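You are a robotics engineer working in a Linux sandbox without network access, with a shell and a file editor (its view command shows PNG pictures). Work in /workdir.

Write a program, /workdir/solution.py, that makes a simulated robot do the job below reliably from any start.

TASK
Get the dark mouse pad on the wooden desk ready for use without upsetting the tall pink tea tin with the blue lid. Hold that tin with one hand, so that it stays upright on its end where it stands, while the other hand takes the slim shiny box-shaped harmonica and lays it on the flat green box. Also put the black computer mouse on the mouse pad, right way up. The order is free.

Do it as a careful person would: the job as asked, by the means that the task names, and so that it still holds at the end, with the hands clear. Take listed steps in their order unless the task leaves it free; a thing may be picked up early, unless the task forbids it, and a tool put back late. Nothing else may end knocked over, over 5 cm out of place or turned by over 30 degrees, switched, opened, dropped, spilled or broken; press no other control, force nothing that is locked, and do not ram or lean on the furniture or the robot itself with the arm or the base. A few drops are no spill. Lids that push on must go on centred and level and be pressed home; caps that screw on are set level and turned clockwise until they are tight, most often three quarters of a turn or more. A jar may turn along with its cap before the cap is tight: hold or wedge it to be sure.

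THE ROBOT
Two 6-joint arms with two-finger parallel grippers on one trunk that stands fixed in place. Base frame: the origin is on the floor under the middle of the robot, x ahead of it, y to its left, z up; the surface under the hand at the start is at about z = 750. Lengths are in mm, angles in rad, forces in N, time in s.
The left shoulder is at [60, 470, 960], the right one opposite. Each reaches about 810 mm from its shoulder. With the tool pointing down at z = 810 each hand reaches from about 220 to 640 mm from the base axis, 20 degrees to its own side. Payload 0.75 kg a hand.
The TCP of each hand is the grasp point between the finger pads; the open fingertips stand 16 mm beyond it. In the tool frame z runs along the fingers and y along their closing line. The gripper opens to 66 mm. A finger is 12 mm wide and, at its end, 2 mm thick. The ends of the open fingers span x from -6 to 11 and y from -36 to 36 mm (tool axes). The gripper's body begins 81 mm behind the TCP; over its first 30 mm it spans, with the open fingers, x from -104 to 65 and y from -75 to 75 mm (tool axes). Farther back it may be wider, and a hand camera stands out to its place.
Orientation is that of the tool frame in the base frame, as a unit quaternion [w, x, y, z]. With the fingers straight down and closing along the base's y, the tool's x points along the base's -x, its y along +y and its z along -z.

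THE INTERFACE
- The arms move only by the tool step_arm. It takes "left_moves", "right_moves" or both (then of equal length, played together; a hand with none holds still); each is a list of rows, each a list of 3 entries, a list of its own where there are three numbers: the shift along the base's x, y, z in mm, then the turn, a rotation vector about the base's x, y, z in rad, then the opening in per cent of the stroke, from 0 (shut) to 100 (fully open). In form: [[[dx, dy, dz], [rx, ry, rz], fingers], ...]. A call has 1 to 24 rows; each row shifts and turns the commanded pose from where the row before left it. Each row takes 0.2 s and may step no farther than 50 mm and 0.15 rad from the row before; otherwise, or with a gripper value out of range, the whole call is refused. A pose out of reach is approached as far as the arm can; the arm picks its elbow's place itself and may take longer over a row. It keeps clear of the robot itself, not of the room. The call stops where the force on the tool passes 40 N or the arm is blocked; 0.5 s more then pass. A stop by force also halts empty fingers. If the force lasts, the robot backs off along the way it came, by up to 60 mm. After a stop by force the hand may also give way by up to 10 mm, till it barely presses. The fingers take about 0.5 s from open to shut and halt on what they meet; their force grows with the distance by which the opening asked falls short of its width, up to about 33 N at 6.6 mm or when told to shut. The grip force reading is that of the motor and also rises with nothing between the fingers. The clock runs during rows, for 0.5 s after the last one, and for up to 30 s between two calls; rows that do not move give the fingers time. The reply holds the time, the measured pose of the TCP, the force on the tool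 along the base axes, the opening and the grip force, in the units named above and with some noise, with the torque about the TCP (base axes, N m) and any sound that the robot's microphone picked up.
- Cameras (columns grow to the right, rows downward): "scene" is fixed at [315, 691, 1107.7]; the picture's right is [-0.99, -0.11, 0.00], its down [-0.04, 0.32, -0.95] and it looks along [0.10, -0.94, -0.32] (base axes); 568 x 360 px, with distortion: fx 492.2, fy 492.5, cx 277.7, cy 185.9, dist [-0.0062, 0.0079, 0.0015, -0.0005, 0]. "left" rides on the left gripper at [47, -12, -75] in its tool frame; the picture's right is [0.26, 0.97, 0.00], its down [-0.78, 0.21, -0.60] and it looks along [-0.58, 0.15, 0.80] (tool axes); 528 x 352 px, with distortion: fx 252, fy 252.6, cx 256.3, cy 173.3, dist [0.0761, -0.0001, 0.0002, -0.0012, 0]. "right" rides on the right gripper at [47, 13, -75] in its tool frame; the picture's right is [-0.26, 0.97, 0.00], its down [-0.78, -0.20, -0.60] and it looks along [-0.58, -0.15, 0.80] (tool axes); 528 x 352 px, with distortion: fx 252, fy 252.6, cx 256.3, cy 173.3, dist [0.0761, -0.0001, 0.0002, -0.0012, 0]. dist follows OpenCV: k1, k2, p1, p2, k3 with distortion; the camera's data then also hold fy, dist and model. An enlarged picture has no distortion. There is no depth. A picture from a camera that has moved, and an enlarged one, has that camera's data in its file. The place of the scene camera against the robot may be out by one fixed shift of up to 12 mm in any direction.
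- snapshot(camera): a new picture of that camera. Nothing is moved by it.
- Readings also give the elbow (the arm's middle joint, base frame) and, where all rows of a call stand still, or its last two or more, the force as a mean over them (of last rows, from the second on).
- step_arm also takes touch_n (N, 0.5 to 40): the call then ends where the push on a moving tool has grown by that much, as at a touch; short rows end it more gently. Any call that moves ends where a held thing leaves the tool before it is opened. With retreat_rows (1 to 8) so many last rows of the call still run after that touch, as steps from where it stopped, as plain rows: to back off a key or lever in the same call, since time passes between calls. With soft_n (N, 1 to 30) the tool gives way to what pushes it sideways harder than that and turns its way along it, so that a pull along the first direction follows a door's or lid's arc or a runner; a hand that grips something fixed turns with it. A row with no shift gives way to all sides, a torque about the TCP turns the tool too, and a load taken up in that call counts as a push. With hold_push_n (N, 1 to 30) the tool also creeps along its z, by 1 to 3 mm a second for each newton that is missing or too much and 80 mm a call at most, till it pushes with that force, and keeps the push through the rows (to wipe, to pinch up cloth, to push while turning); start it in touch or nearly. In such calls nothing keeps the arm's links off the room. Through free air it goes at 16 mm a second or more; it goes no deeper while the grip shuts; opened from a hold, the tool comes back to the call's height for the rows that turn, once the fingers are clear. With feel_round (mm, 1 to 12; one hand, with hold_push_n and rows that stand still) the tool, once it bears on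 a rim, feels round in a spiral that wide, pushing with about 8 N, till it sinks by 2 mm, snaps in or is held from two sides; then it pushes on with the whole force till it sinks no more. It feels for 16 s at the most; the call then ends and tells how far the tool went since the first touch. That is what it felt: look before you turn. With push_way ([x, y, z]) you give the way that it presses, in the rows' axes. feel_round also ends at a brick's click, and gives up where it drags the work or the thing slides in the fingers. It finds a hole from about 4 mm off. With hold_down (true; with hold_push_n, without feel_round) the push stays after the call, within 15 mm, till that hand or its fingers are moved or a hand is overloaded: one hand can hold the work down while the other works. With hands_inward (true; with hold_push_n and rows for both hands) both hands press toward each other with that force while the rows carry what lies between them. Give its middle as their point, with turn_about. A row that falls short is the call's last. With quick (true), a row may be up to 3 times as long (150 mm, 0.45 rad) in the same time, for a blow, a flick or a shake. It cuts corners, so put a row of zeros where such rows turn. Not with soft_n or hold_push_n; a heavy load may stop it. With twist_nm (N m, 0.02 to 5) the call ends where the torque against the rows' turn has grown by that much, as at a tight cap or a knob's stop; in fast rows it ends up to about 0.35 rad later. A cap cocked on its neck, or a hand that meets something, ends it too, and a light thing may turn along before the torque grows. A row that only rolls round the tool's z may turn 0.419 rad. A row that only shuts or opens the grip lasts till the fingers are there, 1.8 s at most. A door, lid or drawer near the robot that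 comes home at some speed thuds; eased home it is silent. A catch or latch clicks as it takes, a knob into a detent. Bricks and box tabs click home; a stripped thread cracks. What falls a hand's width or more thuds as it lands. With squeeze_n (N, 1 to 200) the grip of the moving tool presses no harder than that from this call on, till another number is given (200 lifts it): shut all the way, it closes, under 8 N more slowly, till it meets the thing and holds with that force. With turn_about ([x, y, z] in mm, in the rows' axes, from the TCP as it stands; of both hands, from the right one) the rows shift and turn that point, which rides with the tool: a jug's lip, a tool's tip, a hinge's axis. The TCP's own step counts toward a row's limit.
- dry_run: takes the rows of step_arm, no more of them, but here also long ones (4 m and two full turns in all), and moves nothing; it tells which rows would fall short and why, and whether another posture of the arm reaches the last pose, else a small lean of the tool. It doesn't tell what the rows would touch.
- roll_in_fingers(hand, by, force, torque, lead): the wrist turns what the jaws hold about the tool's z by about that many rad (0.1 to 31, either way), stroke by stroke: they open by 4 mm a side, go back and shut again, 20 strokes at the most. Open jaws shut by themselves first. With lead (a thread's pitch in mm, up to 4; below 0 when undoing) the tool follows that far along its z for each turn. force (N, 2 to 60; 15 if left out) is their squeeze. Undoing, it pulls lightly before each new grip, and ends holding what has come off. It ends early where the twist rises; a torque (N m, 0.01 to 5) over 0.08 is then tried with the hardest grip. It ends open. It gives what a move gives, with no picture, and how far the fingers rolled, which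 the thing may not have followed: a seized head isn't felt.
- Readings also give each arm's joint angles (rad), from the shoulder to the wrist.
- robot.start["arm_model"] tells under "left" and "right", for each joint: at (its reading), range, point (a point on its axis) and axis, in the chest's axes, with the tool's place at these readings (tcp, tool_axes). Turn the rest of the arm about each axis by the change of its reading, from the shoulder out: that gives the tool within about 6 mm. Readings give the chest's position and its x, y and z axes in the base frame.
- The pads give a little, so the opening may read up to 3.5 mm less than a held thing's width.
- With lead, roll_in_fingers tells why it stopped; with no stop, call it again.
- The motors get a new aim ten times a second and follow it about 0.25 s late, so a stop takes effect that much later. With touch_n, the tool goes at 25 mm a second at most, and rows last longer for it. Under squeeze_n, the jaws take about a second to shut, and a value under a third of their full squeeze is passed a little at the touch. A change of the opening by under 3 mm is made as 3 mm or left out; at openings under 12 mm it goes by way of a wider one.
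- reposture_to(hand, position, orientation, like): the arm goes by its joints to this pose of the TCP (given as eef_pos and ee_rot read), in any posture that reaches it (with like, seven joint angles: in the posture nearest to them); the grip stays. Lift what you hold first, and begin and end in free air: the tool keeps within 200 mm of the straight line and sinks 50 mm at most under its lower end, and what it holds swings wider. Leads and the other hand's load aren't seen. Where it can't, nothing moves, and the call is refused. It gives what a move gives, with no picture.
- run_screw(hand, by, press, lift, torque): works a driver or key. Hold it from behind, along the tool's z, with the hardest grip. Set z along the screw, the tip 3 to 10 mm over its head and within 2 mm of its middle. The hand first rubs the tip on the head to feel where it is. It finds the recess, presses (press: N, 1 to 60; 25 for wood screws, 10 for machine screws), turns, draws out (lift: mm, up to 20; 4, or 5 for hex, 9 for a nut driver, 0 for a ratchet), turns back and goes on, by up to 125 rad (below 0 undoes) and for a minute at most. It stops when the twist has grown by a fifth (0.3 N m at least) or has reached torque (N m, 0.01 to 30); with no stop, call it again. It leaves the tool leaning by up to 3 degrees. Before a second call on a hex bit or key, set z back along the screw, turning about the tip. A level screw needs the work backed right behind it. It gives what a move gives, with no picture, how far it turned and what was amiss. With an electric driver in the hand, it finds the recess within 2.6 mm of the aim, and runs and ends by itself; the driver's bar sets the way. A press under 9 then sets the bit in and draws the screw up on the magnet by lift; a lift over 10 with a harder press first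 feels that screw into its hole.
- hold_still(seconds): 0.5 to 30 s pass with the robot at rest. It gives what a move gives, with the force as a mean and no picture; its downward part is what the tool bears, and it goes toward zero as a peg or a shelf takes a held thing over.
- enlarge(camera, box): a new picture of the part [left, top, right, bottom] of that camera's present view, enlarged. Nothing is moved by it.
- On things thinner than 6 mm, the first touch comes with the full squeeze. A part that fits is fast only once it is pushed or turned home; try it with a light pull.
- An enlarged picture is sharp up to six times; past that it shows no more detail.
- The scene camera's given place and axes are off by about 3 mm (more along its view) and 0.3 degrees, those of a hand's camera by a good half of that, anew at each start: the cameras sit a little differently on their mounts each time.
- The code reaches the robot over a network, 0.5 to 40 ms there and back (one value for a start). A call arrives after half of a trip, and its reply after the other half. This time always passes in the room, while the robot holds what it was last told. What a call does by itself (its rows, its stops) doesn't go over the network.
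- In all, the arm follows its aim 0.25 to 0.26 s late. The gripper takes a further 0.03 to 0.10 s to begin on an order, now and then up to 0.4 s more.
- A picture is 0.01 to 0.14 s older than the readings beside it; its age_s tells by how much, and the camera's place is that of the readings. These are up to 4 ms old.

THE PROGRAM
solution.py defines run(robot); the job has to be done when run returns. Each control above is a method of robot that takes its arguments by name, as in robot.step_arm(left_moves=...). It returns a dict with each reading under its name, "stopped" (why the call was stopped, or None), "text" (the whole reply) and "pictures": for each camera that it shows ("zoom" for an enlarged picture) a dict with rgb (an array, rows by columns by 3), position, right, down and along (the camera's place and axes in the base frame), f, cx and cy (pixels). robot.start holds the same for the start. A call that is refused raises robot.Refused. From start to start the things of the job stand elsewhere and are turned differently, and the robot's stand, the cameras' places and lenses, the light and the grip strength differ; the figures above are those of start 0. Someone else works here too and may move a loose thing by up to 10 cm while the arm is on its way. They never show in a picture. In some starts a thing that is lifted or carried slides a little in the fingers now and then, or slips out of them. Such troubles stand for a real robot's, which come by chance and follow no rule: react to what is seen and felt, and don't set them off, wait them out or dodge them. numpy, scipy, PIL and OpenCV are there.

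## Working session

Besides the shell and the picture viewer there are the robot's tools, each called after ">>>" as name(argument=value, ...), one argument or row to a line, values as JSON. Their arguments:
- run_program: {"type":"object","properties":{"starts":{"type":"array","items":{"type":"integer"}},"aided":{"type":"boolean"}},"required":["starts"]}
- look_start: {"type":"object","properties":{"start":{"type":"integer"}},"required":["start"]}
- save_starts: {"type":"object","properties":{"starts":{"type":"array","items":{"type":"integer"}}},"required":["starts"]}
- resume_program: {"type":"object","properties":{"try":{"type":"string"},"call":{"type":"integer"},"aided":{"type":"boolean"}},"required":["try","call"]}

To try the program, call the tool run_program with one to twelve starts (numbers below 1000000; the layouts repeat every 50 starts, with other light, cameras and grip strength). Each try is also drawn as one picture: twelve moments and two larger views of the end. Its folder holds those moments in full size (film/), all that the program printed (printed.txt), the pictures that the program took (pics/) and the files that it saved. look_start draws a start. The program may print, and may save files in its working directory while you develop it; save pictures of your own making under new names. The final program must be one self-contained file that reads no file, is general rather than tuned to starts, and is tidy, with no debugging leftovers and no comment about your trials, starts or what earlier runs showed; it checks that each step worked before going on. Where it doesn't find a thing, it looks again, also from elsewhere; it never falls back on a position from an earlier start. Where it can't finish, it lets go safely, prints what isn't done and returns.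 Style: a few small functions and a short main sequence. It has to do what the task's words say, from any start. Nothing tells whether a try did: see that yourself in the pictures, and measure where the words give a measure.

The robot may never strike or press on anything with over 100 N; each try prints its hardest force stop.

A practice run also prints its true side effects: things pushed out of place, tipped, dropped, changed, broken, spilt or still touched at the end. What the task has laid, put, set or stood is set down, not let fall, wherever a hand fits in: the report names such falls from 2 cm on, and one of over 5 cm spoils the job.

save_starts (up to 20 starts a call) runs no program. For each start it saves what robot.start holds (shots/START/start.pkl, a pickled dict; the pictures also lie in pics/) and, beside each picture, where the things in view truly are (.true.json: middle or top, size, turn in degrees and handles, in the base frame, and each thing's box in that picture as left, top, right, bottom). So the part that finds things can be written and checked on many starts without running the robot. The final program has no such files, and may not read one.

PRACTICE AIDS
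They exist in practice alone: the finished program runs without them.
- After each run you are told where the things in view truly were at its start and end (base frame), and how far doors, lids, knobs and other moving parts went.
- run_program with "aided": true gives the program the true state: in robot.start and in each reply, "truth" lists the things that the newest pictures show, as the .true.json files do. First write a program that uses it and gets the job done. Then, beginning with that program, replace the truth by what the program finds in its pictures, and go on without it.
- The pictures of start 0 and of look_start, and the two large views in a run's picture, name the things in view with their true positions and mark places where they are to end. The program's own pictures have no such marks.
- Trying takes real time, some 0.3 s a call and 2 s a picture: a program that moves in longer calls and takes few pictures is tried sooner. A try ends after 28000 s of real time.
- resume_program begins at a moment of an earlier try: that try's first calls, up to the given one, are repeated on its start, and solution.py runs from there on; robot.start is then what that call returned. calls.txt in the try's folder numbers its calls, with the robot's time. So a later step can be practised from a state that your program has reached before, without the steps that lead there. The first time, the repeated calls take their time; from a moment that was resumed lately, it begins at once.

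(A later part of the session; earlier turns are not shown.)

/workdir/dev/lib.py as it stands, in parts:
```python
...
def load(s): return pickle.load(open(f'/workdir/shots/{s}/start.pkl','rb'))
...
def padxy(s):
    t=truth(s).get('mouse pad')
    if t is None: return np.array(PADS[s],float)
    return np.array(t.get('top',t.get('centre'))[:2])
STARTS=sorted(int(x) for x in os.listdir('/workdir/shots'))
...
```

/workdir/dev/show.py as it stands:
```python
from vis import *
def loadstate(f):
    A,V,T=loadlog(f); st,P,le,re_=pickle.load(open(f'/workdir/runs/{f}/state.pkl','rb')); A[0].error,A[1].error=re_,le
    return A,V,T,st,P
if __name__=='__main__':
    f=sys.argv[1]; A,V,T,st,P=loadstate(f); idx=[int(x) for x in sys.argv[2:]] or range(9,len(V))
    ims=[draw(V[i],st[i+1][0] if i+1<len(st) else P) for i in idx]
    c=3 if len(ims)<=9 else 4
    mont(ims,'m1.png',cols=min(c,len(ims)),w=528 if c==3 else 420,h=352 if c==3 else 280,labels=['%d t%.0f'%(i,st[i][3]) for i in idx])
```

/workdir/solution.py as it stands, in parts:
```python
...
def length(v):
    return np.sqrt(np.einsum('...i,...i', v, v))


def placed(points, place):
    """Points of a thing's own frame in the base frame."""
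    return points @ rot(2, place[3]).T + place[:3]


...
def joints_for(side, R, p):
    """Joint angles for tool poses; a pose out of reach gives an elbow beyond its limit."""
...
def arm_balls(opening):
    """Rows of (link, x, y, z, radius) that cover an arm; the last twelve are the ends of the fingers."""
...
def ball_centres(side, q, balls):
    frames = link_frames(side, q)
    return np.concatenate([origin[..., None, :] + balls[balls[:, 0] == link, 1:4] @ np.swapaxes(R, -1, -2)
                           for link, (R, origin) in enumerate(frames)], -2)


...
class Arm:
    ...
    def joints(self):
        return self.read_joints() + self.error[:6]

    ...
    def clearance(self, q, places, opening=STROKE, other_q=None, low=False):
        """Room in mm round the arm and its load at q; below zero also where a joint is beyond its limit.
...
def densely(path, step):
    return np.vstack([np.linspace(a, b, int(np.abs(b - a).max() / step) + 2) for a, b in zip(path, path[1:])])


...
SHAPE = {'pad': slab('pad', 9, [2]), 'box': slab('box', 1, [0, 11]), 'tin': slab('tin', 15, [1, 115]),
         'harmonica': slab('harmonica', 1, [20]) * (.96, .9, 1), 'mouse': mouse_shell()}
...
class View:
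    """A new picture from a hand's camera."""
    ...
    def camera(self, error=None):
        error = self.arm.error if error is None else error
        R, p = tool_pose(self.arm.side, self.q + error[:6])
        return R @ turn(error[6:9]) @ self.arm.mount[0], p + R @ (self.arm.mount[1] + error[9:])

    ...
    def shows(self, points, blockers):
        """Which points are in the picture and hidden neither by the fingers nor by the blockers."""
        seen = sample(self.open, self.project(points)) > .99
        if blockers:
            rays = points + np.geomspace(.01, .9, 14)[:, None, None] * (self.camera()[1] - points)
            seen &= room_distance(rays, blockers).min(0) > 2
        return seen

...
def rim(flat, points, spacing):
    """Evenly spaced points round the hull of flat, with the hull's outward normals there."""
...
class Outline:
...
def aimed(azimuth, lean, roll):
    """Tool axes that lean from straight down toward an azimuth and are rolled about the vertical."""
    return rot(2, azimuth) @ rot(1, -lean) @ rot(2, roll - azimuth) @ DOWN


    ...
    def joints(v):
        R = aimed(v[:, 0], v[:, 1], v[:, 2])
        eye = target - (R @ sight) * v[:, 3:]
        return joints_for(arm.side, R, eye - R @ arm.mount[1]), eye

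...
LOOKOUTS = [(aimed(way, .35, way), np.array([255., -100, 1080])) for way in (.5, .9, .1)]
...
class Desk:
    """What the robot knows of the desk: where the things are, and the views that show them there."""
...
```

```bash
cd /workdir; cat src/p5_skills.py
```

```text
# ---------------------------------------------------------------- holding the tin

def crowding(arm, q, places, wanted, **options):
    """The cost of postures (first axis: stages of a move) that are close to things or stretched out."""
    return (np.maximum(wanted - arm.clearance(q, places, low=True, **options).min(0), 0)**2 / 8
            + 8 * np.maximum(.8 - q[..., 2].min(0), 0))


def in_view(R, p, back):
    """A pose drawn back and toward the camera's side, so that the camera shows what was between the fingers."""
    return R, p + back * (.9 * R[..., 0] - R[..., 2])


TIN_SPAN = 54.


def tin_grip(place, v, back=0, up=0):
    """The tin is wider than the gripper opens, so one fingertip goes on its lid and one against its wall.

    v holds the wall, the lean toward it, the lean along it and the side of the camera.
    """
    wall, lean, sideways, flip = v.T
    facing = rot(2, place[3] + np.pi / 2 * np.floor(wall))
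    R = facing @ rot(1, -lean) @ rot(0, sideways) @ rot(2, np.sign(flip) * np.pi / 2) @ DOWN
    half, corner = TIN_SPAN / 2 + 1, 6 * np.abs(np.sin(sideways))
    inward = half * np.cos(lean) - corner * np.sin(lean) - SIZE['tin'][0] / 2 + 1.5 - back
    height = SIZE['tin'][2] - half * np.sin(lean) + corner * np.cos(lean) + up
    return R, place[:3] + apply(facing, np.stack([inward, 0 * inward, height], -1)) - R @ FINGERTIP


def before_tin(place, v):
    """A pose above the lid from which the camera shows the whole tin."""
    return in_view(*tin_grip(place, v, 20, 30), 45)


def plan_tin_grip(desk):
    """Chooses a grip on the tin that leaves the right hand room at the harmonica."""
    v, _ = plan_grasp(desk, 'harmonica', desk.places['harmonica'], other_q=REST['left'])
    taking = joints_for('right', *grasp_pose('harmonica', desk.places['harmonica'], v, up=20))

    def cost(v):
        q = np.stack([joints_for('left', *pose(desk.places['tin'], v)) for pose in (tin_grip, before_tin)])
        return (crowding(desk.left, q, desk.without('tin'), 25, other_q=REST['right'])
                + crowding(desk.left, q[:1], desk.without('tin'), 50, other_q=taking) / 10
                + ((v[:, 1] - .62) / .15)**2 + (v[:, 2] / .4)**2)

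    best, least = optimise(cost, [0, .5, -.8, -1], [3.99, .85, .8, 1], 2500)
    note('tin grip', best, least)
    return best


def holds_tin(arm):
    return arm.bearing and arm.read('grip_width') > TIN_SPAN - 9 and arm.read('finger_force') > 2


def hold_tin(desk):
    """Steadies the tin with the left hand and leaves that hand pressing on it."""
    arm = desk.left
    let_go_of_tin(desk)
    desk.right.travel(REST['right'], desk.places)
    for _ in range(4):
        v = plan_tin_grip(desk)
        arm.travel(joints_for('left', *before_tin(desk.places['tin'], v)), desk.places)
        arm.settle(*before_tin(desk.places['tin'], v), 8)
        if desk.still_there('tin', View(arm)):
            arm.opening = TIN_SPAN
            arm.settle(*tin_grip(desk.places['tin'], v, 10, 20), 3)
            arm.settle(*tin_grip(desk.places['tin'], v, 5, 9), 2)
            arm.follow([joints_for('left', *tin_grip(desk.places['tin'], v, 0, 5))], 3)
            sunk = arm.press(18)
            note('pressed', sunk, arm.pose()[1] - tin_grip(desk.places['tin'], v)[1], arm.read('wrist_force'), arm.read('grip_width'))
            arm.grip(TIN_SPAN - 10, squeeze_n=13)
            note('squeezed', arm.read('grip_width'), arm.read('finger_force'))
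            arm.grip(TIN_SPAN - 10, squeeze_n=7)
            arm.bearing = 14
            off = arm.pose()[1] - tin_grip(desk.places['tin'], v)[1]
            note('held', off, arm.read('wrist_force'), arm.read('grip_width'), arm.read('finger_force'))
            if sunk < 13 and length(off) < 10 and holds_tin(arm):
                desk.places['tin'][:3] += 3 * rot(2, desk.places['tin'][3] + np.pi / 2 * np.floor(v[0]))[:, 0]
                return
            let_go_of_tin(desk)
        desk.find_again('tin', arm)
    raise Trouble('the tin could not be held')


def let_go_of_tin(desk):
    arm = desk.left
    if arm.opening < STROKE:
        note('tin after', arm.pose()[1], arm.read('wrist_force'), arm.read('grip_width'), arm.read('finger_force'))
        arm.bearing = 0
        arm.grip(STROKE)
        R, p = arm.pose()
        arm.settle(R, p + 25 * UP - 12 * R[:, 2], 6)
        arm.settle(R, p + 50 * UP - 30 * R[:, 2], 8)


# ---------------------------------------------------------------- picking up

GOAL = {'harmonica': 'box', 'mouse': 'pad'}
OPENING = {'harmonica': 54., 'mouse': STROKE}
# The range of a grasp (the camera's side, pitch, roll, skew, place along the thing), and its usual spread.
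# The mouse is widest at its base, and is taken there, level, just behind its side buttons.
GRASPS = {'harmonica': ([-1, -1.1, -.45, -.7, -40], [1, 1.1, .45, .7, 40], [np.inf, .7, .3, .5, 28]),
          'mouse': ([-1, -1, -.15, -.02, -13], [1, 1, .02, .02, -12], [np.inf, .6, .08, .25, np.inf])}


def grasp_pose(name, place, v, up=0, back=0):
    """The tool's pose across a thing; higher up it keeps a little to the left, clear of the mouse's side buttons."""
    flip, pitch, roll, skew, along = v.T
    across = rot(2, place[..., 3] + skew)
    R = across @ rot(0, roll) @ rot(1, pitch) @ rot(2, np.pi * (flip > 0)) @ DOWN
    tips = np.stack([-8 * np.sin(pitch), np.full_like(pitch, up / 10),
                     2.5 + (OPENING[name] / 2 + 2) * np.abs(np.sin(roll)) + 6 * np.abs(np.sin(pitch)) + up], -1)
    middle = place[..., :3] + along[..., None] * rot(2, place[..., 3])[..., 0]
    return in_view(R, middle + apply(across, tips) - R @ FINGERTIP, back)


def spots(desk, name, v):
    """Places on a thing's goal, by two numbers from -1 to 1 and the yaw; on the box there is only the middle."""
    goal = GOAL[name]
    own = np.c_[v[:, :2] * (np.array(SIZE[goal][:2]) / 2 - 65).clip(0), np.full(len(v), SIZE[goal][2])]
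    return np.c_[placed(own, desk.places[goal]), v[:, 2]]


def least_pitch(desk, name):
    """How far the hand has to lean to reach a free spot of a thing's goal."""
    rest = desk.without(name, GOAL[name])

    def cost(v):
        spot = spots(desk, name, v)
        q = joints_for('right', *grasp_pose(name, spot, np.pad(v[:, 3:], ((0, 0), (0, 3)))))
        tight = np.maximum(SIZE[name][0] / 2 + 10 - room_distance(spot[:, :3] + 20 * UP, rest), 0)
        return crowding(desk.right, q[None], rest, 20) + tight + 2 * v[:, 4]

    return optimise(cost, [-1, -1, -4, -1, 0], [1, 1, 4, 1, 1])[0][4]


def plan_grasp(desk, name, place, pitch=0, effort=(3000, 8), **options):
    """The best grasp of a thing at place with at least that pitch, and its cost."""
    low, high, usual = GRASPS[name]
    rest = desk.without(name, 'box' if place[2] >= BOX_TOP else None)

    def cost(v):
        q = np.stack([joints_for('right', *grasp_pose(name, place, v, *away)) for away in ((0, 0), (30, 0), (25, 45))])
        off_end = np.abs(v[:, 4]) + SIZE[name][1] / 2 * np.abs(np.tan(v[:, 3])) + 11 - SIZE[name][0] / 2
        return (crowding(desk.right, q, rest, 12, opening=OPENING[name], **options) + np.maximum(off_end, 0)**2
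                + (np.maximum(pitch - np.abs(v[:, 1]), 0) / .04)**2 + ((v / usual)**2).sum(1))

    return optimise(cost, low, high, *effort)


# Where along a thing it may be pushed: at its ends to turn it, at its middle to shift it.
# On the mouse these points are clear of the side buttons.
PUSH_POINTS = {'harmonica': (-38, 0, 38), 'mouse': (-42, -18, 42)}


def pushed(name, place, along, travel):
    """Where a thing gets whose point along is pushed across it by travel mm."""
    lever, gyration = along * (abs(along) > 20), .35 * SIZE[name][0]
    angle, shift = travel * np.array([lever, gyration**2]) / (lever**2 + gyration**2)
    return place + np.r_[shift * rot(2, place[3] + angle / 2)[:, 1], angle]


def overhang(R, ahead):
    """The angle by which the shut fingers, which widen toward the hand, lean over what they push ahead."""
    edges = np.array([(x, y, -1) for x in (-.38, .19) for y in (-.43, .43)]) @ np.swapaxes(R, -1, -2)
    return np.arctan2(edges @ ahead, edges[..., 2]).max(-1)


def push_pose(name, place, along, travel, w, share, gap=0, up=0, back=0):
    """The pose of the shut fingers at a share of a push; w holds their azimuth, lean, roll and height.

    Fingers that lean over the thing meet it above their tips.
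    """
    side, R, now = -np.sign(travel), aimed(*w.T[:3]), pushed(name, place, along, share * travel)
    midway = rot(2, (place[3] + now[3]) / 2)
    run = R[..., 2] @ midway / -R[..., 2, 2:]
    slope = np.tan(np.clip(overhang(R, -side * midway[:, 1]), 0, 1.2))[..., None]
    apart = np.abs(SHAPE[name][:, 0] - along)
    section = SHAPE[name][apart < apart.min() + 8]
    rise = section[:, 2] - w[..., 3:]
    flanks = section[:, 1] + np.where(rise > 0, slope, 1) * rise + 4 * np.hypot(1, slope)
    met_at = np.maximum(section[flanks.argmax(-1), 2] - w[..., 3], 0)
    tip = np.stack([along + run[..., 0] * met_at, side * (flanks.max(-1) + gap), w[..., 3] + up], -1)
    contact = np.array([along, side * SIZE[name][1] / 3, 0])
    return in_view(R, placed(tip, place) + placed(contact, now) - placed(contact, place) - R @ FINGERTIP, back)


def free_room(desk, name, place):
    """The gap from a thing at place to the nearest thing that it could run into."""
    edge = placed(SHAPE[name] * (1, 1, 0) + UP, place)
    to_pad = thing_distance(edge, 'pad', desk.places['pad']).min() if place[2] < PAD_TOP else np.inf
    return min((room_distance(placed(core(name)[:, :3], place), desk.without(name)) - core(name)[:, 3]).min(), to_pad)


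def plan_push(desk, name, along, travel, limit):
    """The best way to make a push, and its cost, if that may be under limit."""
    place, body = desk.places[name], arm_balls(0)[:-20]
    way = [pushed(name, place, along, share * travel) for share in (0, .3, .6, 1)]
    ahead = np.sign(travel) * rot(2, way[2][3])[:, 1]

    def cost(w):
        poses = [push_pose(name, place, along, travel, w, *stage) for stage in ((0, 10, 45), (0, 10), (.6,), (1,))]
        q, (R, p) = np.stack([joints_for('right', *pose) for pose in poses]), poses[0]
        sight = apply(np.swapaxes(R, 1, 2), place[:3] - p) - desk.right.mount[1]
        from_body = np.min([thing_distance(centres, name, at) - body[:, 4]
                            for centres, at in zip(ball_centres('right', q[1:], body), (place, *way[2:]))], (0, 2))
        over_buttons = (name == 'mouse' and along > 0) * 30 + 1
        return (crowding(desk.right, q, desk.without(name), 10, opening=0) + np.maximum(8 - from_body, 0)**2 / 8
                + 5 * np.maximum(.9 - sight @ desk.right.mount[0][:, 2] / length(sight), 0)
                + (np.maximum(overhang(R, ahead) - .85, 0) / .1)**2
                + over_buttons * np.maximum(-R[:, :, 2] @ ahead, 0) + w[:, 1]**2 + (w[:, 3] / 20)**2)

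    gaps = [free_room(desk, name, at) for at in way]
    total = max(min(gaps[0], 12) - min(gaps), 0)**2 / 8 + (travel / 70)**2
    if total > min(limit, 12):
        return None, np.inf
    w, least = optimise(cost, [-1.5, 0, -4, 8], [2, 1.1, 4, .6 * SIZE[name][2]], 600, 6)
    return w, total + least


def hardship(cost):
    """A grasp's cost on the scale of pushes; from 16 on the hand may brush something."""
    return 4 * np.log1p(cost / 3) + 12 * (cost > 16)


def best_push(desk, name, pitch, limit):
    """The push that, with the grasp to follow, costs least; None if none costs under limit."""
    best = None
    for along, travel in product(PUSH_POINTS[name], (-38, 38, -70, 70, -54, 54, -90, 90, -22, 22)):
        w, cost = plan_push(desk, name, along, travel, limit)
        if cost < limit:
            after = pushed(name, desk.places[name], along, travel)
            cost += hardship(plan_grasp(desk, name, after, pitch, (600, 5))[1])
        if cost < limit:
            best, limit = (along, travel, w), cost
    note('shove', best, limit)
    return best


def approach(desk, name, pose):
    """Brings the open right hand to a pose over a thing; tells whether the thing is still there.

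    If the view from that pose leaves it in doubt, a look from above decides.
    """
    desk.right.opening, before = STROKE, placed(SHAPE[name], desk.places[name])
    for confirmed in (False, True):
        desk.right.travel(joints_for('right', *pose), desk.places)
        desk.right.settle(*pose, 8)
        if confirmed or desk.still_there(name, View(desk.right)):
            return True
        desk.locate(name)
        if length(placed(SHAPE[name], desk.places[name]) - before).max() > 10:
            return False


def back_off(arm, opening):
    """Stops bearing down, opens the fingers and lifts them clear."""
    arm.follow([arm.joints()])
    arm.grip(opening)
    arm.load = NO_LOAD
    R, p = arm.pose()
    arm.settle(R, p + 50 * UP, 8, 10)


def push(desk, name, along, travel, w):
    arm = desk.right

    def pose(*stage):
        return push_pose(name, desk.places[name], along, travel, w, *stage)

    if approach(desk, name, pose(0, 10, 45)):
        arm.grip(0, squeeze_n=10)
        arm.settle(*pose(0, 10, 35), 4)
        if arm.settle(*pose(0, 10), 2.5, 8):
            arm.follow([joints_for('right', *pose(*stage)) for stage in [*np.linspace(0, 1, 8)[:, None], (1, 8)]], 6)
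            desk.places[name] = pushed(name, desk.places[name], along, travel)
        back_off(arm, 0)
        arm.grip(STROKE)


def holds(arm, name):
    return {'harmonica': 19 < arm.read('grip_width') < 42, 'mouse': 52 < arm.read('grip_width') < 65}[name]


def grasp(desk, name, v):
    """Takes a thing with the right hand, fingertips on the desk; tells whether it is held."""
    arm = desk.right
    if not approach(desk, name, grasp_pose(name, desk.places[name], v, 25, 45)):
        return False
    arm.opening = OPENING[name]
    arm.settle(*grasp_pose(name, desk.places[name], v, 30), 3)
    arm.settle(*grasp_pose(name, desk.places[name], v, 18), 2, 8)
    down = arm.settle(*grasp_pose(name, desk.places[name], v, 2), 3, 5)
    if down:
        arm.press(13)
        note('down', (arm.pose()[1] - grasp_pose(name, desk.places[name], v)[1]) @ rot(2, desk.places[name][3]), arm.read('wrist_force'))
        for opening in (44, 36) if abs(v[2]) > .15 else ():  # a rolled hand has to sink as it shuts
            arm.grip(opening, squeeze_n=8)
            arm.press(13)
            note('sunk', (arm.pose()[1] - grasp_pose(name, desk.places[name], v)[1]) @ rot(2, desk.places[name][3]), arm.read('wrist_force'), arm.read('grip_width'))
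        arm.grip(0, squeeze_n=30)
        note('closed', arm.read('grip_width'), arm.read('finger_force'), (arm.pose()[1] - grasp_pose(name, desk.places[name], v)[1])[2])
        if holds(arm, name):
            return True
    back_off(arm, OPENING[name])
    return False


def pick(desk, name):
    """Grasps a thing, or only turns it if it lies badly for the hand; gives the load, if there is one."""
    pitch = least_pitch(desk, name)
    v, cost = plan_grasp(desk, name, desk.places[name], pitch)
    note('grasp', name, pitch, v, cost)
    if cost > 7 and (best := best_push(desk, name, pitch, hardship(cost))):
        return push(desk, name, *best)
    if cost > 30:
        raise Trouble(f'the {name} lies where the hand cannot take it')
    return Load(desk, name, v) if grasp(desk, name, v) else None


# ---------------------------------------------------------------- carrying and setting down

CARRY_HEIGHT = 782.


class Load:
    """A thing in the right hand, which has squared it up. Its place has a fifth number: its roll."""

    def __init__(self, desk, name, v):
        self.desk, self.name, self.arm = desk, name, desk.right
        (R, p), held = self.arm.pose(), np.array([v[4], 0, SIZE[name][2] / 2])
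        self.R = grasp_pose(name, np.zeros(4), v * (1, 1, 0, 0, 1))[0]
        self.p = held - self.R @ ((placed(held, desk.places[name]) - p) @ R * (1, 0, 1))
        self.arm.load = np.array([(4, *(ball[:3] - self.p) @ self.R, ball[3]) for ball in core(name)])
        del desk.places[name]

    def place(self):
        R, p = self.arm.pose()
        M = R @ self.R.T
        return np.r_[p - M @ self.p, np.arctan2(M[1, 0], M[0, 0]), np.arcsin(M[2, 1])]

    def joints(self, place):
        turned = rot(2, place[..., 3]) @ rot(0, place[..., 4])
        return joints_for('right', turned @ self.R, place[..., :3] + turned @ self.p)

    def plan(self):
        """A low way over the desk to a free spot of the goal (on the box: along a diagonal)."""
        goal, start = GOAL[self.name], self.place()
        rest, opening = self.desk.without(goal), OPENING[self.name]
        start[2] = CARRY_HEIGHT

        def ways(v):
            spot = np.c_[spots(self.desk, self.name, v) + (0, 0, 0, start[3]), np.zeros(len(v))]
            end = np.where(np.arange(5) == 2, CARRY_HEIGHT, spot)
            via = (start + end) / 2 + v[:, 3:]
            return np.concatenate([np.linspace(start + 0 * end, via, 6), np.linspace(via, end, 6)[1:], [spot]])

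        def cost(v):
            way = ways(v)
            q = self.joints(way)
            return (crowding(self.arm, q[2:], rest, 16, opening=opening) + crowding(self.arm, q[1:2], rest, 8, opening=opening)
                    + crowding(self.arm, q[-1:], rest, 35, opening=opening) / 20 + (np.diff(q, axis=0)**2).sum((0, 2))
                    + (v[:, :2]**4).sum(1) + length(v[:, 3:5]) / 100 + v[:, 5] / 8 + (v[:, 6:]**2).sum(1)
                    + 8 * (goal == 'box') * np.cos(2 * (way[-1, :, 3] - self.desk.places[goal][3]))**2)

        best, least = optimise(cost, [-1, -1, -3.3, -150, -150, 0, -1, -.3], [1, 1, 3.3, 150, 150, 40, 1, .3], 1000, 10)
        note('carry', best, least)
        if least > 60:
            raise Trouble(f'there is no way for the {self.name} to the {goal}')
        return ways(best[None])[:, 0]

    def carry(self):
        """Goes to above the goal as last seen; gives the spot on it, or None if the thing has slipped out."""
        way = self.plan()
        for stretch, pace in ((way[:1], 8), (way[1:6], 18), (way[6:-1], 18)):
            now = self.place()
            now[3] += np.round((stretch[0, 3] - now[3]) / (2 * np.pi)) * 2 * np.pi
            self.arm.follow(self.joints(densely([now, *stretch], 4)), pace)
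            if not holds(self.arm, self.name):
                return None
        return way[-1]

    def set_down(self, spot=None):
        """Lowers the thing by the soft shoulder till it rests on the spot, or on what is under it, and lets go."""
        spot = self.place() if spot is None else spot
        spot[2] = self.desk.height_under(self.name, spot[:2])
        if holds(self.arm, self.name):
            above = self.joints(spot)
            above[1] -= 18 / length(spot[:3] - SHOULDER['right'])
            self.arm.settle(*tool_pose('right', above), 4)
            self.arm.press(self.place()[2] - spot[2] + 9)
        self.desk.places[self.name] = np.r_[self.place()[:2], spot[2], self.place()[3]]
        note('set', self.place() - spot, self.arm.read('wrist_force'), self.arm.read('grip_width'))
        back_off(self.arm, min(SIZE[self.name][1] + 14, STROKE))


def deliver(desk, load):
    """Carries a load to its goal and sets it down, also if there turns out to be no way."""
    spot = None
    try:
        spot = load.carry()
    finally:
        load.set_down(spot)


def lies_on_goal(desk, name):
    goal = GOAL[name]
    own = (desk.places[name][:3] - desk.places[goal][:3]) @ rot(2, desk.places[goal][3])
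    return (np.abs(own[:2]) < np.array(SIZE[goal][:2]) / 2 - {'box': 30, 'pad': 50}[goal]).all()


def bring(desk, name):
    """Brings a thing onto its goal, looking again and starting over after a push, a miss or a slip."""
    for _ in range(10):
        if name == 'harmonica' and not holds_tin(desk.left):
            hold_tin(desk)
        load = pick(desk, name)
        if load:
            deliver(desk, load)
            desk.locate(GOAL[name])
        desk.locate(name)
        if lies_on_goal(desk, name):
            return
    raise Trouble(f'the {name} could not be brought onto the {GOAL[name]}')


def move_harmonica(desk):
    try:
        bring(desk, 'harmonica')
    finally:
        let_go_of_tin(desk)
        desk.left.travel(REST['left'], desk.places)


def run(robot):
    desk = Desk(robot)
    desk.survey()
    for job in (move_harmonica, lambda desk: bring(desk, 'mouse')):
        try:
            job(desk)
        except Trouble as trouble:
            print('Not done:', trouble)
    desk.right.travel(REST['right'], desk.places)
```

```bash
cd /workdir; ls dev; cat dev/pb.py; cat dev/fake.py; cat dev/build.py; cat dev/nn.sh; cat dev/data.py; ls runs 2>/dev/null | tail -5; ls
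```

```text
__pycache__
a.txt
all_top.py
b.txt
build.py
data.py
dbg.py
ed.py
ev.py
fake.py
feas.py
feas2.py
feas3.py
fit0.py
fit_005_start21.png
fit_005_start6.png
fitj.py
gt.py
hand.py
hard.py
hb.py
kin.py
ld.py
lib.py
m1.png
m2.png
mb.py
mont.py
multi.py
need.py
nn.sh
onpad.py
opts.py
ortho.py
ortho_raw.npy
ov.py
ov2.py
ov3.py
pb.py
plan0.py
plot.py
pu.py
ref.npz
ref.py
sb.py
shell.npy
shell.py
show.py
slack.py
st.py
steps.py
stops.py
summ.py
tau.py
tin.py
tops.py
tr.py
vis.py
wide.py
"""finding the pad in the first view"""
from data import *
seen=set(); K=int(sys.argv[1])
for f in runs(*sys.argv[2:])[::-1]:
    n=f.split('start')[1]
    if n in seen: continue
    seen.add(n); A,V,T=loadlog(f); o=[]; t=time.time()
    for at in candidates('pad',DESK,V[:K],{},(530,110),(130,190)):
        for a in A: a.error=np.zeros(12)
        P={'pad':at}
        for k in range(K): calibrate(A,V[:k+1],P)
        calibrate(A,V[:K],P)
        p,q=fit('pad',P['pad'],V[:K],P,2); o.append((length(p[:2]-T['pad'][:2]),q,np.mean([Outline(v,'pad',p,{}).share for v in V[:K]]),length(A[0].error[:6]/.05)))
    print(n,' | '.join('%3.0f q %.2f s %.2f e %.1f'%x for x in o),'%.1f'%(time.time()-t))
"""Kinematic stand-in for the robot with flat-coloured pictures, to try the flow offline."""
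import sys,os,numpy as np,time,cv2,traceback; sys.path.insert(0,'/workdir')
import solution as S
from lib import load,truth,padxy,STARTS,proj
from feas2 import places_of
COL={'pad':(85,55,45),'box':(50,120,60),'tin':(120,130,190),'harmonica':(200,200,200),'mouse':(35,30,32)}
class Fake:
    def __init__(s,n,P=None):
        s.start=load(n); s.r=dict(s.start); s.r['stopped']=None; s.P=P or places_of(truth(n),padxy(n)); s.P['room']=s.P['pad']; s.cmd={}; s.minc={}; s.rows=0; s.held=None
        s.mount={h:S.Arm(s,h).mount for h in S.SHOULDER}
    def q(s,h): return np.delete(s.r[h+'_joint angles'],2)*S.JOINT_SIGNS[h]
    def step_arm(s,left_moves=None,right_moves=None,**k):
        s.r=dict(s.r)
        for h,m in(('left',left_moves),('right',right_moves)):
            if not m: continue
            Q=[s.q(h)]; s.cmd.setdefault(h,S.tool_pose(h,Q[0]))
            for d,w,g in m:
                assert np.linalg.norm(d)<=50 and np.linalg.norm(w)<=.15,(d,w)
                R,p=s.cmd[h]=S.turn(w)@s.cmd[h][0],s.cmd[h][1]+d; q=S.joints_for(h,R,p); q[1]=np.clip(Q[-1][1],q[1]-.022,q[1]+.022); s.rows+=1
                for _ in range(60):
                    R,p=S.tool_pose(h,q); tips=p+(S.FINGERTIP+[[0,g*.33,0],[0,-g*.33,0]])@R.T
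                    if tips[:,2].min()>750 and not (h=='left' and S.thing_distance(tips[tips[:,2].argmax()],'tin',s.P['tin'])<0): break
                    q[1]-=.001
                d=p-S.tool_pose(h,Q[-1])[1]; Q.append(q); tip=p+R@S.FINGERTIP
                if h=='right' and g==0 and not s.held and hasattr(s,'push') or (h=='right' and g==0 and not s.held and s.r[h+'_grip_width']<5):
                    for n in('mouse','harmonica'):
                        for _ in range(30):
                            if S.thing_distance(tip*[1,1,0]+[0,0,s.P[n][2]+8],n,s.P[n])<4 and tip[2]<775:
                                at=s.P[n]; u=np.array(d[:2])/(np.linalg.norm(d[:2])+1e-9); r=tip[:2]-at[:2]; a=r[0]*u[1]-r[1]*u[0]; c=.3*S.SIZE[n][0]
                                s.P[n]=at+np.r_[u*c*c,0,a]/(a*a+c*c)
            Q=np.array(Q); assert np.abs(np.diff(Q,axis=0)).max()<.5,np.abs(np.diff(Q,axis=0)).max()
            w=max(g*.66,54*(h=='left')); s.r[h+'_finger_force']=5
            if h=='right':
                if g>0: s.held=None
                elif not s.held and s.r[h+'_grip_width']>30:
                    for n in('mouse','harmonica'):
                        if S.thing_distance(tip,n,s.P[n])<3: s.held=(n,R.T@S.rot(2,s.P[n][3]),R.T@(s.P[n][:3]-p))
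                if s.held:
                    n,a,b=s.held; M=R@a; s.P[n]=np.r_[p+R@b,np.arctan2(M[1,0],M[0,0])]; w=S.SIZE[n][1]-1
            B=S.arm_balls(w); C=S.ball_centres(h,Q[1:],B); o='left' if h=='right' else 'right'; Bo=S.arm_balls(66); Co=S.ball_centres(o,s.q(o),Bo)
            for key,v in((h[0]+'room',S.room_distance(C,{k:v for k,v in s.P.items() if k=='room' or (k=='tin' and h=='right')})-B[:,4]),('arms',S.length(C[:,:,None]-Co)-B[:,4,None]-Bo[:,4])):
                if s.rows>8: s.minc[key]=min(s.minc.get(key,999),int(v.min()))
            s.r[h+'_joint angles']=np.insert(Q[-1]*S.JOINT_SIGNS[h],2,0); s.r[h+'_grip_width']=w
        return s.r
    def hold_still(s,seconds): return s.r
    def snapshot(s,camera):
        R,p=S.tool_pose(camera,s.q(camera)); C=R@s.mount[camera][0]; pic=dict(s.start['pictures'][camera]); pic.update(position=p+R@s.mount[camera][1],right=C[:,0],down=C[:,1],along=C[:,2],dist=np.zeros(5))
        im=np.zeros((352,528,3),np.uint8)+np.uint8([170,110,65])
        for n in['pad','box']+sorted(['tin','mouse','harmonica'],key=lambda n:-S.length(s.P[n][:3]-pic['position'])):
            X=S.placed(S.SHAPE[n],s.P[n]); a=X[:,None]+np.linspace(0,1,9)[:,None,None,None]*(X-X[:,None]) if n=='pad' else X
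            uv,z=proj(pic,a.reshape(-1,3)); uv=uv[z>15]
            if len(uv)>2: cv2.fillConvexPoly(im,cv2.convexHull(np.rint(uv*8).astype(np.int32)),COL[n],cv2.LINE_AA,3)
        pic['rgb']=im; return {'pictures':{camera:pic}}
def one(n,P=None):
    d=f'/tmp/fake{n}'; os.makedirs(d,exist_ok=True); os.chdir(d); open('notes.txt','w'); S.LOG.clear(); S.LOG.update(views=[],notes=[])
    f=Fake(n%50,P); t=time.time(); msg=''; said=[]; S.print=lambda *a:said.append(str(a[-1]))
    try: S.run(f); msg=' '.join(said)
    except Exception as e: msg=repr(e) if isinstance(e,S.Trouble) else traceback.format_exc()[-500:]
    costs=' '.join('%s %.1f'%(a[0][:2],a[-1]) for k,a in S.LOG['notes'] if a[0] in('grasp','carry','tin grip','shove'))
    return '%2d %3.0fs rows %d views %d %s | %s | har %.0f mouse %s %s'%(n,time.time()-t,f.rows,len(S.LOG['views']),list(f.minc.values()),costs,S.length(f.P['harmonica'][:2]-f.P['box'][:2]),(f.P['mouse']-f.P['pad'])[:2].round(),msg)
if __name__=='__main__':
    import multiprocessing as mp
    with mp.Pool(2) as pool:
        for o in pool.imap(one,list(map(int,sys.argv[1:])) or STARTS): print(o,flush=True)
import sys,glob
parts=sys.argv[2:]
open(sys.argv[1],'w').write(''.join(open(glob.glob(f'/workdir/src/{p}*.py')[0]).read() for p in parts))
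#!/bin/bash
# notes of a run without the survey's
for d in /workdir/runs/$1_start${2:-*}; do echo "== $(basename $d)"; grep -vE '^\[[169]\] search' $d/notes.txt | sed -E 's/([0-9])\. /\1 /g; s/  */ /g; s/\[ /[/g; s/ \]/]/g; s/array//g; s/np.float[0-9]*//g' | sed -E "s/stopped in row ([0-9]+) \\((right|left) hand\\): (the force on the tool passed its limit)?/row \\1 /; s/ \\(the readings are from//; s/; the commanded.*//" | cut -c1-110; done
"""logged views with the true places in the calibrated frame"""
from show import *
import os
NAMES={'tin':('tea tin',0),'harmonica':('harmonica',0),'box':('green string box',0),'mouse':('wireless mouse',90)}
def runs(*pre): return [os.path.basename(os.path.dirname(f)) for p in pre for f in sorted(glob.glob(f'/workdir/runs/{p}*/state.pkl'))]
def labelled(f):
    A,V,T,st,P=loadstate(f); room=st[9][0]['room']; now={k:v.copy() for k,v in T.items()}; out=[]
    conv=lambda at:np.r_[placed((at[:3]-T['pad'][:3])@rot(2,T['pad'][3]),room),at[3]-T['pad'][3]+room[3]]
    for v,s in zip(V,st):
        seen=set()
        for t in s[2] or []:
            for k,(nm,d) in NAMES.items():
                if t['name']==nm: now[k]=np.r_[t['centre'][:2],t['foot_top_z'][0],np.radians(t['yaw']+d)]; seen.add(k); 
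                if t['name']==nm and t.get('tilt',0)>8: seen.discard(k)
        Q={k:conv(at) for k,at in now.items()}; Q['room']=room
        for k in NAMES:
            z=Q[k][2]; Q[k][2]=min((DESK,PAD_TOP,BOX_TOP),key=lambda h:abs(h-z))
            if abs(Q[k][2]-z)>2.5: seen.discard(k)
        v.truth,v.seen,v.run,v.index,v.held=Q,seen,f,len(out),v.open.mean()<.45; out.append(v)
    return out
def diff(name,at,T):
    d=(at[:3]-T[:3])@rot(2,T[3]); per=np.radians(PER[name]); return np.r_[d[:2],(at[3]-T[3]+per/2)%per-per/2]
if __name__=='__main__':
    ims=[];lab=[]
    for f,i in (('022_start11',10),('022_start11',11),('022_start11',14),('022_start27',10),('022_start34',10),('022_start18',10),('022_start18',14),('022_start34',13)):
        v=labelled(f)[i]; at=v.truth['harmonica']; u=v.project(placed(SHAPE['harmonica'],at)); c=u.mean(0); r=max(np.ptp(u,axis=0).max()*.65,40)
        M=np.float32([[100/r,0,100-c[0]*100/r],[0,100/r,100-c[1]*100/r]]); W=lambda im:cv2.warpAffine(im,M,(200,200),flags=cv2.INTER_CUBIC)
        a=W(bright(v.rgb,.6))
        for p in Outline(v,'harmonica',at,{}).pixels[::2]: cv2.circle(a,tuple(np.int32(M@[*p,1])),1,(0,255,255),-1)
        col=[a]
        for w,k in(((-1.4,0,1.6),90),((1/3,1/3,1/3),90),((2.5,-2.5,0),50)):
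            t=W(v.colour@np.float32(w)); col.append(cv2.cvtColor(np.uint8(np.clip(100+k*(t-np.median(t)),0,255)),cv2.COLOR_GRAY2BGR))
        ims.append(np.vstack(col))
    cv2.imwrite('m1.png',np.hstack(ims))
026_start30
026_start35
026_start36
026_start38
026_start39
dev
old
pics
runs
shots
solution.py
src
start0
```

View /workdir/start0/pics/000_scene.png

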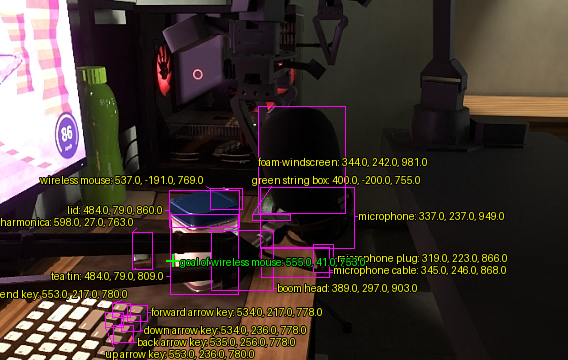

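```bash
cd /workdir/dev; cat show.py lib.py feas2.py multi.py | head -150; ls ../runs/026_start35; cat ../runs/026_start35/printed.txt | head -30
```

```text
from vis import *
def loadstate(f):
    A,V,T=loadlog(f); st,P,le,re_=pickle.load(open(f'/workdir/runs/{f}/state.pkl','rb')); A[0].error,A[1].error=re_,le
    return A,V,T,st,P
if __name__=='__main__':
    f=sys.argv[1]; A,V,T,st,P=loadstate(f); idx=[int(x) for x in sys.argv[2:]] or range(9,len(V))
    ims=[draw(V[i],st[i+1][0] if i+1<len(st) else P) for i in idx]
    c=3 if len(ims)<=9 else 4
    mont(ims,'m1.png',cols=min(c,len(ims)),w=528 if c==3 else 420,h=352 if c==3 else 280,labels=['%d t%.0f'%(i,st[i][3]) for i in idx])
import pickle,json,os,cv2,numpy as np
def load(s): return pickle.load(open(f'/workdir/shots/{s}/start.pkl','rb'))
def truth(s):
    T={}
    for c in ['scene','left','right']:
        for t in json.load(open(f'/workdir/shots/{s}/pics/000_{c}.true.json'))['things']:
            T.setdefault(t['name'],t)
    return T
PADS={1:(505,91),12:(555,91),36:(505,141),37:(555,91),39:(505,91)}
def padxy(s):
    t=truth(s).get('mouse pad')
    if t is None: return np.array(PADS[s],float)
    return np.array(t.get('top',t.get('centre'))[:2])
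STARTS=sorted(int(x) for x in os.listdir('/workdir/shots'))
def bright(rgb,g=0.5):
    return (255*(rgb/255.)**g).astype(np.uint8)[:,:,::-1].copy()
def proj(p,X):
    X=np.atleast_2d(X)-p['position']
    R=np.array([p['right'],p['down'],p['along']])
    c=X@R.T
    x,y=c[:,0]/c[:,2],c[:,1]/c[:,2]
    d=p.get('dist')
    if d is not None:
        k1,k2,p1,p2,k3=d; r2=x*x+y*y; k=1+k1*r2+k2*r2*r2+k3*r2**3
        x,y=x*k+2*p1*x*y+p2*(r2+2*x*x),y*k+p1*(r2+2*y*y)+2*p2*x*y
    return np.c_[p['f']*x+p['cx'],p.get('fy',p['f'])*y+p['cy']],c[:,2]
def ray(p,uv):
    K=np.array([[p['f'],0,p['cx']],[0,p.get('fy',p['f']),p['cy']],[0,0,1]])
    n=cv2.undistortPoints(np.array(uv,float).reshape(-1,1,2),K,np.array(p.get('dist',np.zeros(5)),float)).reshape(-1,2)
    R=np.array([p['right'],p['down'],p['along']])
    d=np.c_[n,np.ones(len(n))]@R
    return d/np.linalg.norm(d,axis=1)[:,None]
def grid(im,k,step=50):
    im=im.copy()
    for x in range(0,im.shape[1]//k,step):
        cv2.line(im,(x*k,0),(x*k,8),(0,255,255),1); cv2.putText(im,str(x),(x*k+2,18),0,0.35,(0,255,255),1)
    for y in range(0,im.shape[0]//k,step):
        cv2.line(im,(0,y*k),(8,y*k),(0,255,255),1); cv2.putText(im,str(y),(10,y*k+4),0,0.35,(0,255,255),1)
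    return im
import sys,time; sys.path.insert(0,'/workdir/src')
from p1_geometry import *
from lib import truth,padxy,STARTS
np.set_printoptions(precision=2,suppress=True,linewidth=200)
def places_of(T,pad):
    g=lambda n,z,d=0: np.r_[T[n]['centre'][:2],z,np.radians(T[n]['yaw']+d)]
    return {'pad':np.r_[pad,750,np.radians(.8)],'tin':g('tea tin',753),'harmonica':g('harmonica',753),'box':g('green string box',750),'mouse':g('wireless mouse',750,90)}
def clear(side,q,places,w):
    B=arm_balls(w); P=ball_centres(side,q,B); d=room_distance(P,places)-B[:,4]
    fl=(P[...,:-12,2]-753-B[:-12,4]).min(-1)
    lim=np.minimum(q-JOINT_LOW,JOINT_HIGH-q).min(-1)
    return np.minimum(d.min(-1),fl+6),lim
def grasp(name,places,roll,skew,along,w):
    at=places[name]; rest={k:v for k,v in places.items() if k!=name}
    def pose(v):
        R=rot(2,at[3]+v[:,3])@rot(0,v[:,2])@rot(1,v[:,1])@rot(2,np.pi*(v[:,0]>0))@DOWN
        tip=placed(np.c_[v[:,4],0*v[:,4],4+(w/2+2)*np.abs(np.sin(v[:,2]))+6*np.abs(np.sin(v[:,1]))],at)
        return R,tip-R@FINGERTIP
    def parts(v):
        R,p=pose(v); q=joints_for('right',R,np.stack([p,p+40*UP])) if 0 else np.stack([joints_for('right',R,p+h*UP) for h in (0,45)])
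        c,l=clear('right',q,rest,w); return c.min(0),l.min(0),q[0]
    def cost(v):
        c,l,q=parts(v)
        return np.maximum(14-c,0)**2/8+np.maximum(-l+.03,0)*300+np.maximum(.8-q[:,2],0)*8+(v[:,2]/.2)**2+(v[:,3]/.25)**2+(v[:,1]/.7)**2+((v[:,4]-np.mean(along))/25)**2
    v,c=optimise(cost,[-1,-1.15,-roll,-skew,along[0]],[1,1.15,roll,skew,along[1]],3000)
    cl,l,q=parts(v[None]); return v,c,cl[0],l[0],q[0]
if __name__=='__main__':
  for s in STARTS:
    P=places_of(truth(s),padxy(s)); out='%2d'%s
    for name,a in (('harmonica',(.35,.45,(-35,35),50)),('mouse',(.4,.01,(-26,-22),66))):
        v,c,cl,l,q=grasp(name,P,*a)
        out+=' | cost %5.1f pit %3d roll %3d skew %3d al %3d clear %3d lim %.2f q3 %.2f q5 %.2f'%(c,*np.degrees(v[1:4]),v[4],cl,l,q[2],q[4])
    print(out)
"""multi.py run:view ... draws views with the places known just after them"""
from show import *
ims=[];lab=[];C={}
for a in sys.argv[1:]:
    f,i=a.split(':'); i=int(i); f=f.replace('_','_start')
    if f not in C: C[f]=loadstate(f)
    A,V,T,st,P=C[f]; ims.append(draw(V[i],st[i+1][0] if i+1<len(st) else P)); lab.append(a)
c=3 if len(ims)>4 else 2
mont(ims,'m1.png',cols=min(c,len(ims)),w=480,h=320,labels=lab)
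calls.txt
film
film.png
log.pkl
notes.txt
pics
printed.txt
solution.py
state.pkl
steps.pkl
TROUBLE the left arm is blocked
```

```bash
cd /workdir/dev; export OMP_NUM_THREADS=1 OPENBLAS_NUM_THREADS=1; cat > lk.py <<'E'
import sys; sys.path.insert(0,'/workdir')
from solution import *
from lib import load,padxy,STARTS
np.set_printoptions(precision=2,suppress=True,linewidth=200)
class F:
    def __init__(s,n): s.start=load(n)
    def snapshot(s,camera): return s.start
L=np.array([load(n)['left_eef_pos'] for n in STARTS]); Rr=np.array([load(n)['right_eef_pos'] for n in STARTS])
print(L.min(0),L.max(0),Rr.min(0),Rr.max(0)); print(sorted(set(tuple(padxy(n).round()) for n in STARTS)))
def test(poses):
    out=[]
    for n in STARTS:
        d=Desk(F(n)); P={'room':np.r_[padxy(n),750,0]}; a=d.right; q0=a.joints(); row=[]
        for R,p in poses:
            q=joints_for('right',R,p); path=densely([q0,q],.03); c=a.clearance(path,P); q0=q
            a.reading=dict(a.reading); a.reading['right_joint angles']=np.insert(q,2,0); v=View(a)
            # share with margin: pad enlarged by 25 mm
            pts,_=rim(SHAPE['pad'][:,:2],SHAPE['pad'],10); pts=placed(pts*(1.15,1.15,1),P['room'])
            seen=v.shows(pts,P)
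            B=arm_balls(66); C=ball_centres('left',d.left.joints(),B); eye=v.camera()[1]
            rays=np.linspace(pts,eye+0*pts,40); hid=(length(rays[:,:,None]-C)-B[:,4]).min((0,2))<0
            row+= [c[0],c.min(),c[-1],100*seen.mean(),100*(seen&~hid).mean()]
        out.append(row)
    out=np.array(out); print(' min',out.min(0).round(),'\n med',np.median(out,0).round())
if __name__=='__main__':
    test(LOOKOUTS[:1])
    for way,lean,roll,p in((.6,.15,.6,(280,-100,1140)),(.6,.3,.6,(280,-100,1140)),(.6,.0,.6,(280,-100,1140)),(.6,.15,.6,(260,-100,1140)),(.6,.15,.6,(260,-60,1140)),(.9,.15,.9,(300,-100,1140)),(.6,.15,.3,(260,-60,1140)),(.6,.15,.6,(260,-80,1100))):
        print(way,lean,roll,p,joints_for('right',aimed(way,lean,roll),np.array(p,float))); test([(aimed(way,lean,roll),np.array(p,float))])
E
python lk.py
```

```text
[300.3  89.1 961.4] [ 444.9  765.4 1069.3] [ 270.6 -256.9  960.8] [ 387.3  -80.6 1077.3]
[(np.float64(505.0), np.float64(41.0)), (np.float64(505.0), np.float64(91.0)), (np.float64(505.0), np.float64(141.0)), (np.float64(505.0), np.float64(191.0)), (np.float64(555.0), np.float64(41.0)), (np.float64(555.0), np.float64(91.0)), (np.float64(555.0), np.float64(141.0))]
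 min [-8. -8. 39. 65. 65.] 
 med [28. 28. 89. 75. 75.]
0.6 0.15 0.6 (280, -100, 1140) [ 1.07  0.2   1.04 -0.07  1.76  0.45]
 min [-8. -8. 21. 58. 58.] 
 med [28. 28. 99. 64. 64.]
0.6 0.3 0.6 (280, -100, 1140) [ 1.1   0.1   1.21 -0.14  1.57  0.48]
 min [-8. -8. 22. 64. 64.] 
 med [28. 28. 97. 69. 69.]
0.6 0.0 0.6 (280, -100, 1140) [1.03 0.33 0.85 0.   1.96 0.43]
 min [-8. -8. 20. 52. 52.] 
 med [ 28.  28. 101.  59.  59.]
0.6 0.15 0.6 (260, -100, 1140) [ 1.11  0.17  1.09 -0.07  1.75  0.49]
 min [-8. -8. 37. 54. 54.] 
 med [ 28.  28. 107.  62.  62.]
0.6 0.15 0.6 (260, -60, 1140) [ 1.15  0.33  0.86 -0.08  1.83  0.53]
 min [-8. -8. 52. 58. 57.] 
 med [28. 28. 92. 63. 63.]
0.9 0.15 0.9 (300, -100, 1140) [ 1.    0.24  0.99 -0.02  1.76  0.1 ]
 min [-8. -8.  8. 56. 56.] 
 med [28. 27. 97. 62. 62.]
0.6 0.15 0.3 (260, -60, 1140) [ 1.15  0.33  0.86 -0.08  1.83  0.83]
 min [-8. -8. 61. 57. 57.] 
 med [28. 28. 86. 75. 75.]
0.6 0.15 0.6 (260, -80, 1100) [ 1.13  0.2   1.19 -0.08  1.63  0.52]
 min [-8. -8. 36. 53. 53.] 
 med [28. 28. 95. 59. 59.]
```

```bash
cd /workdir/dev; export OMP_NUM_THREADS=1 OPENBLAS_NUM_THREADS=1; python multi.py 026_35:0 026_30:0 026_36:0 026_38:0 026_39:0 026_38:1; cat vis.py
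```

```text
import sys,time,pickle,types,importlib,subprocess,glob
subprocess.run('python /workdir/dev/build.py /tmp/sol_v.py p1 p2 p3 p4',shell=True); sys.path.insert(0,'/tmp')
from sol_v import *
import sol_v as S; S.note=lambda *a:None
from lib import truth,padxy,bright
from mont import mont
from feas2 import places_of
np.set_printoptions(precision=2,suppress=True,linewidth=200)
def loadlog(f):
    start,pad,m,L=pickle.load(open(f'/workdir/runs/{f}/log.pkl','rb'))
    rb=types.SimpleNamespace(start=start); A={h:Arm(rb,h) for h in ('right','left')}; V=[]
    for h,q,oq,w,pic in L:
        rb.snapshot=lambda camera:{'pictures':{h:pic}}; A[h].reading={h+'_joint angles':np.insert(q*JOINT_SIGNS[h],2,0),h+'_grip_width':w}
        v=View(A[h]); v.rgb=pic['rgb']; V.append(v)
    n=int(f.split('start')[1])%50
    return list(A.values()),V,places_of(truth(n),padxy(n))
def draw(v,places,k=1):
    im=bright(v.rgb,.7); im[v.open<.5]//=2; im=cv2.resize(im,None,fx=k,fy=k,interpolation=cv2.INTER_CUBIC)
    for n,at in [kv for kv in places.items() if kv[0]!='room']:
        for u in Outline(v,n,at,places).pixels: cv2.circle(im,tuple(np.rint((u+.5)*k-.5).astype(int)),1,(0,255,255),-1)
    return im
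def rel(at,pad): return np.r_[((at[:3]-pad[:3])@rot(2,pad[3]))[:2],np.degrees(at[3]-pad[3])]
PER={'box':90,'tin':90,'harmonica':180,'mouse':360}
def err(n,P,T):
    e=rel(P[n],P['pad'])-rel(T[n],T['pad']); e[2]=(e[2]+PER[n]/2)%PER[n]-PER[n]/2; return e
if __name__=='__main__':
  ims=[]
  for f in sys.argv[1:]:
    A,V,T=loadlog(f); t=time.time()
    c=[fit('pad',at,V[:1],{},25) for at in candidates('pad',DESK,V[:1],{},(520,80),(170,260))]; print(c)
    P={'pad':max(c,key=lambda a:a[1])[0]}
    for i in range(len(V)):
        calibrate(A,V[:i+1],P); print(i,P['pad']-T['pad'],np.degrees(V[i].arm.error[:9]),V[i].arm.error[9:],'%.1f'%(time.time()-t))
    for n in ('tin','box','harmonica','mouse'):
        c=[fit(n,at,V,P,10) for at in candidates(n,T[n][2],V,P,P['pad'][:2]+(-45,-85),(190,250))]
        P[n]=max(c,key=lambda a:a[1])[0]; print(n,err(n,P,T),np.array([a[1] for a in c]),'%.1f'%(time.time()-t))
    calibrate(A,V,P); print(P['pad']-T['pad'],[(np.degrees(a.error[:9]),a.error[9:]) for a in A])
    ims+=[draw(v,P) for v in V]
  mont(ims[:9],'m1.png',cols=3,w=528,h=352)
```

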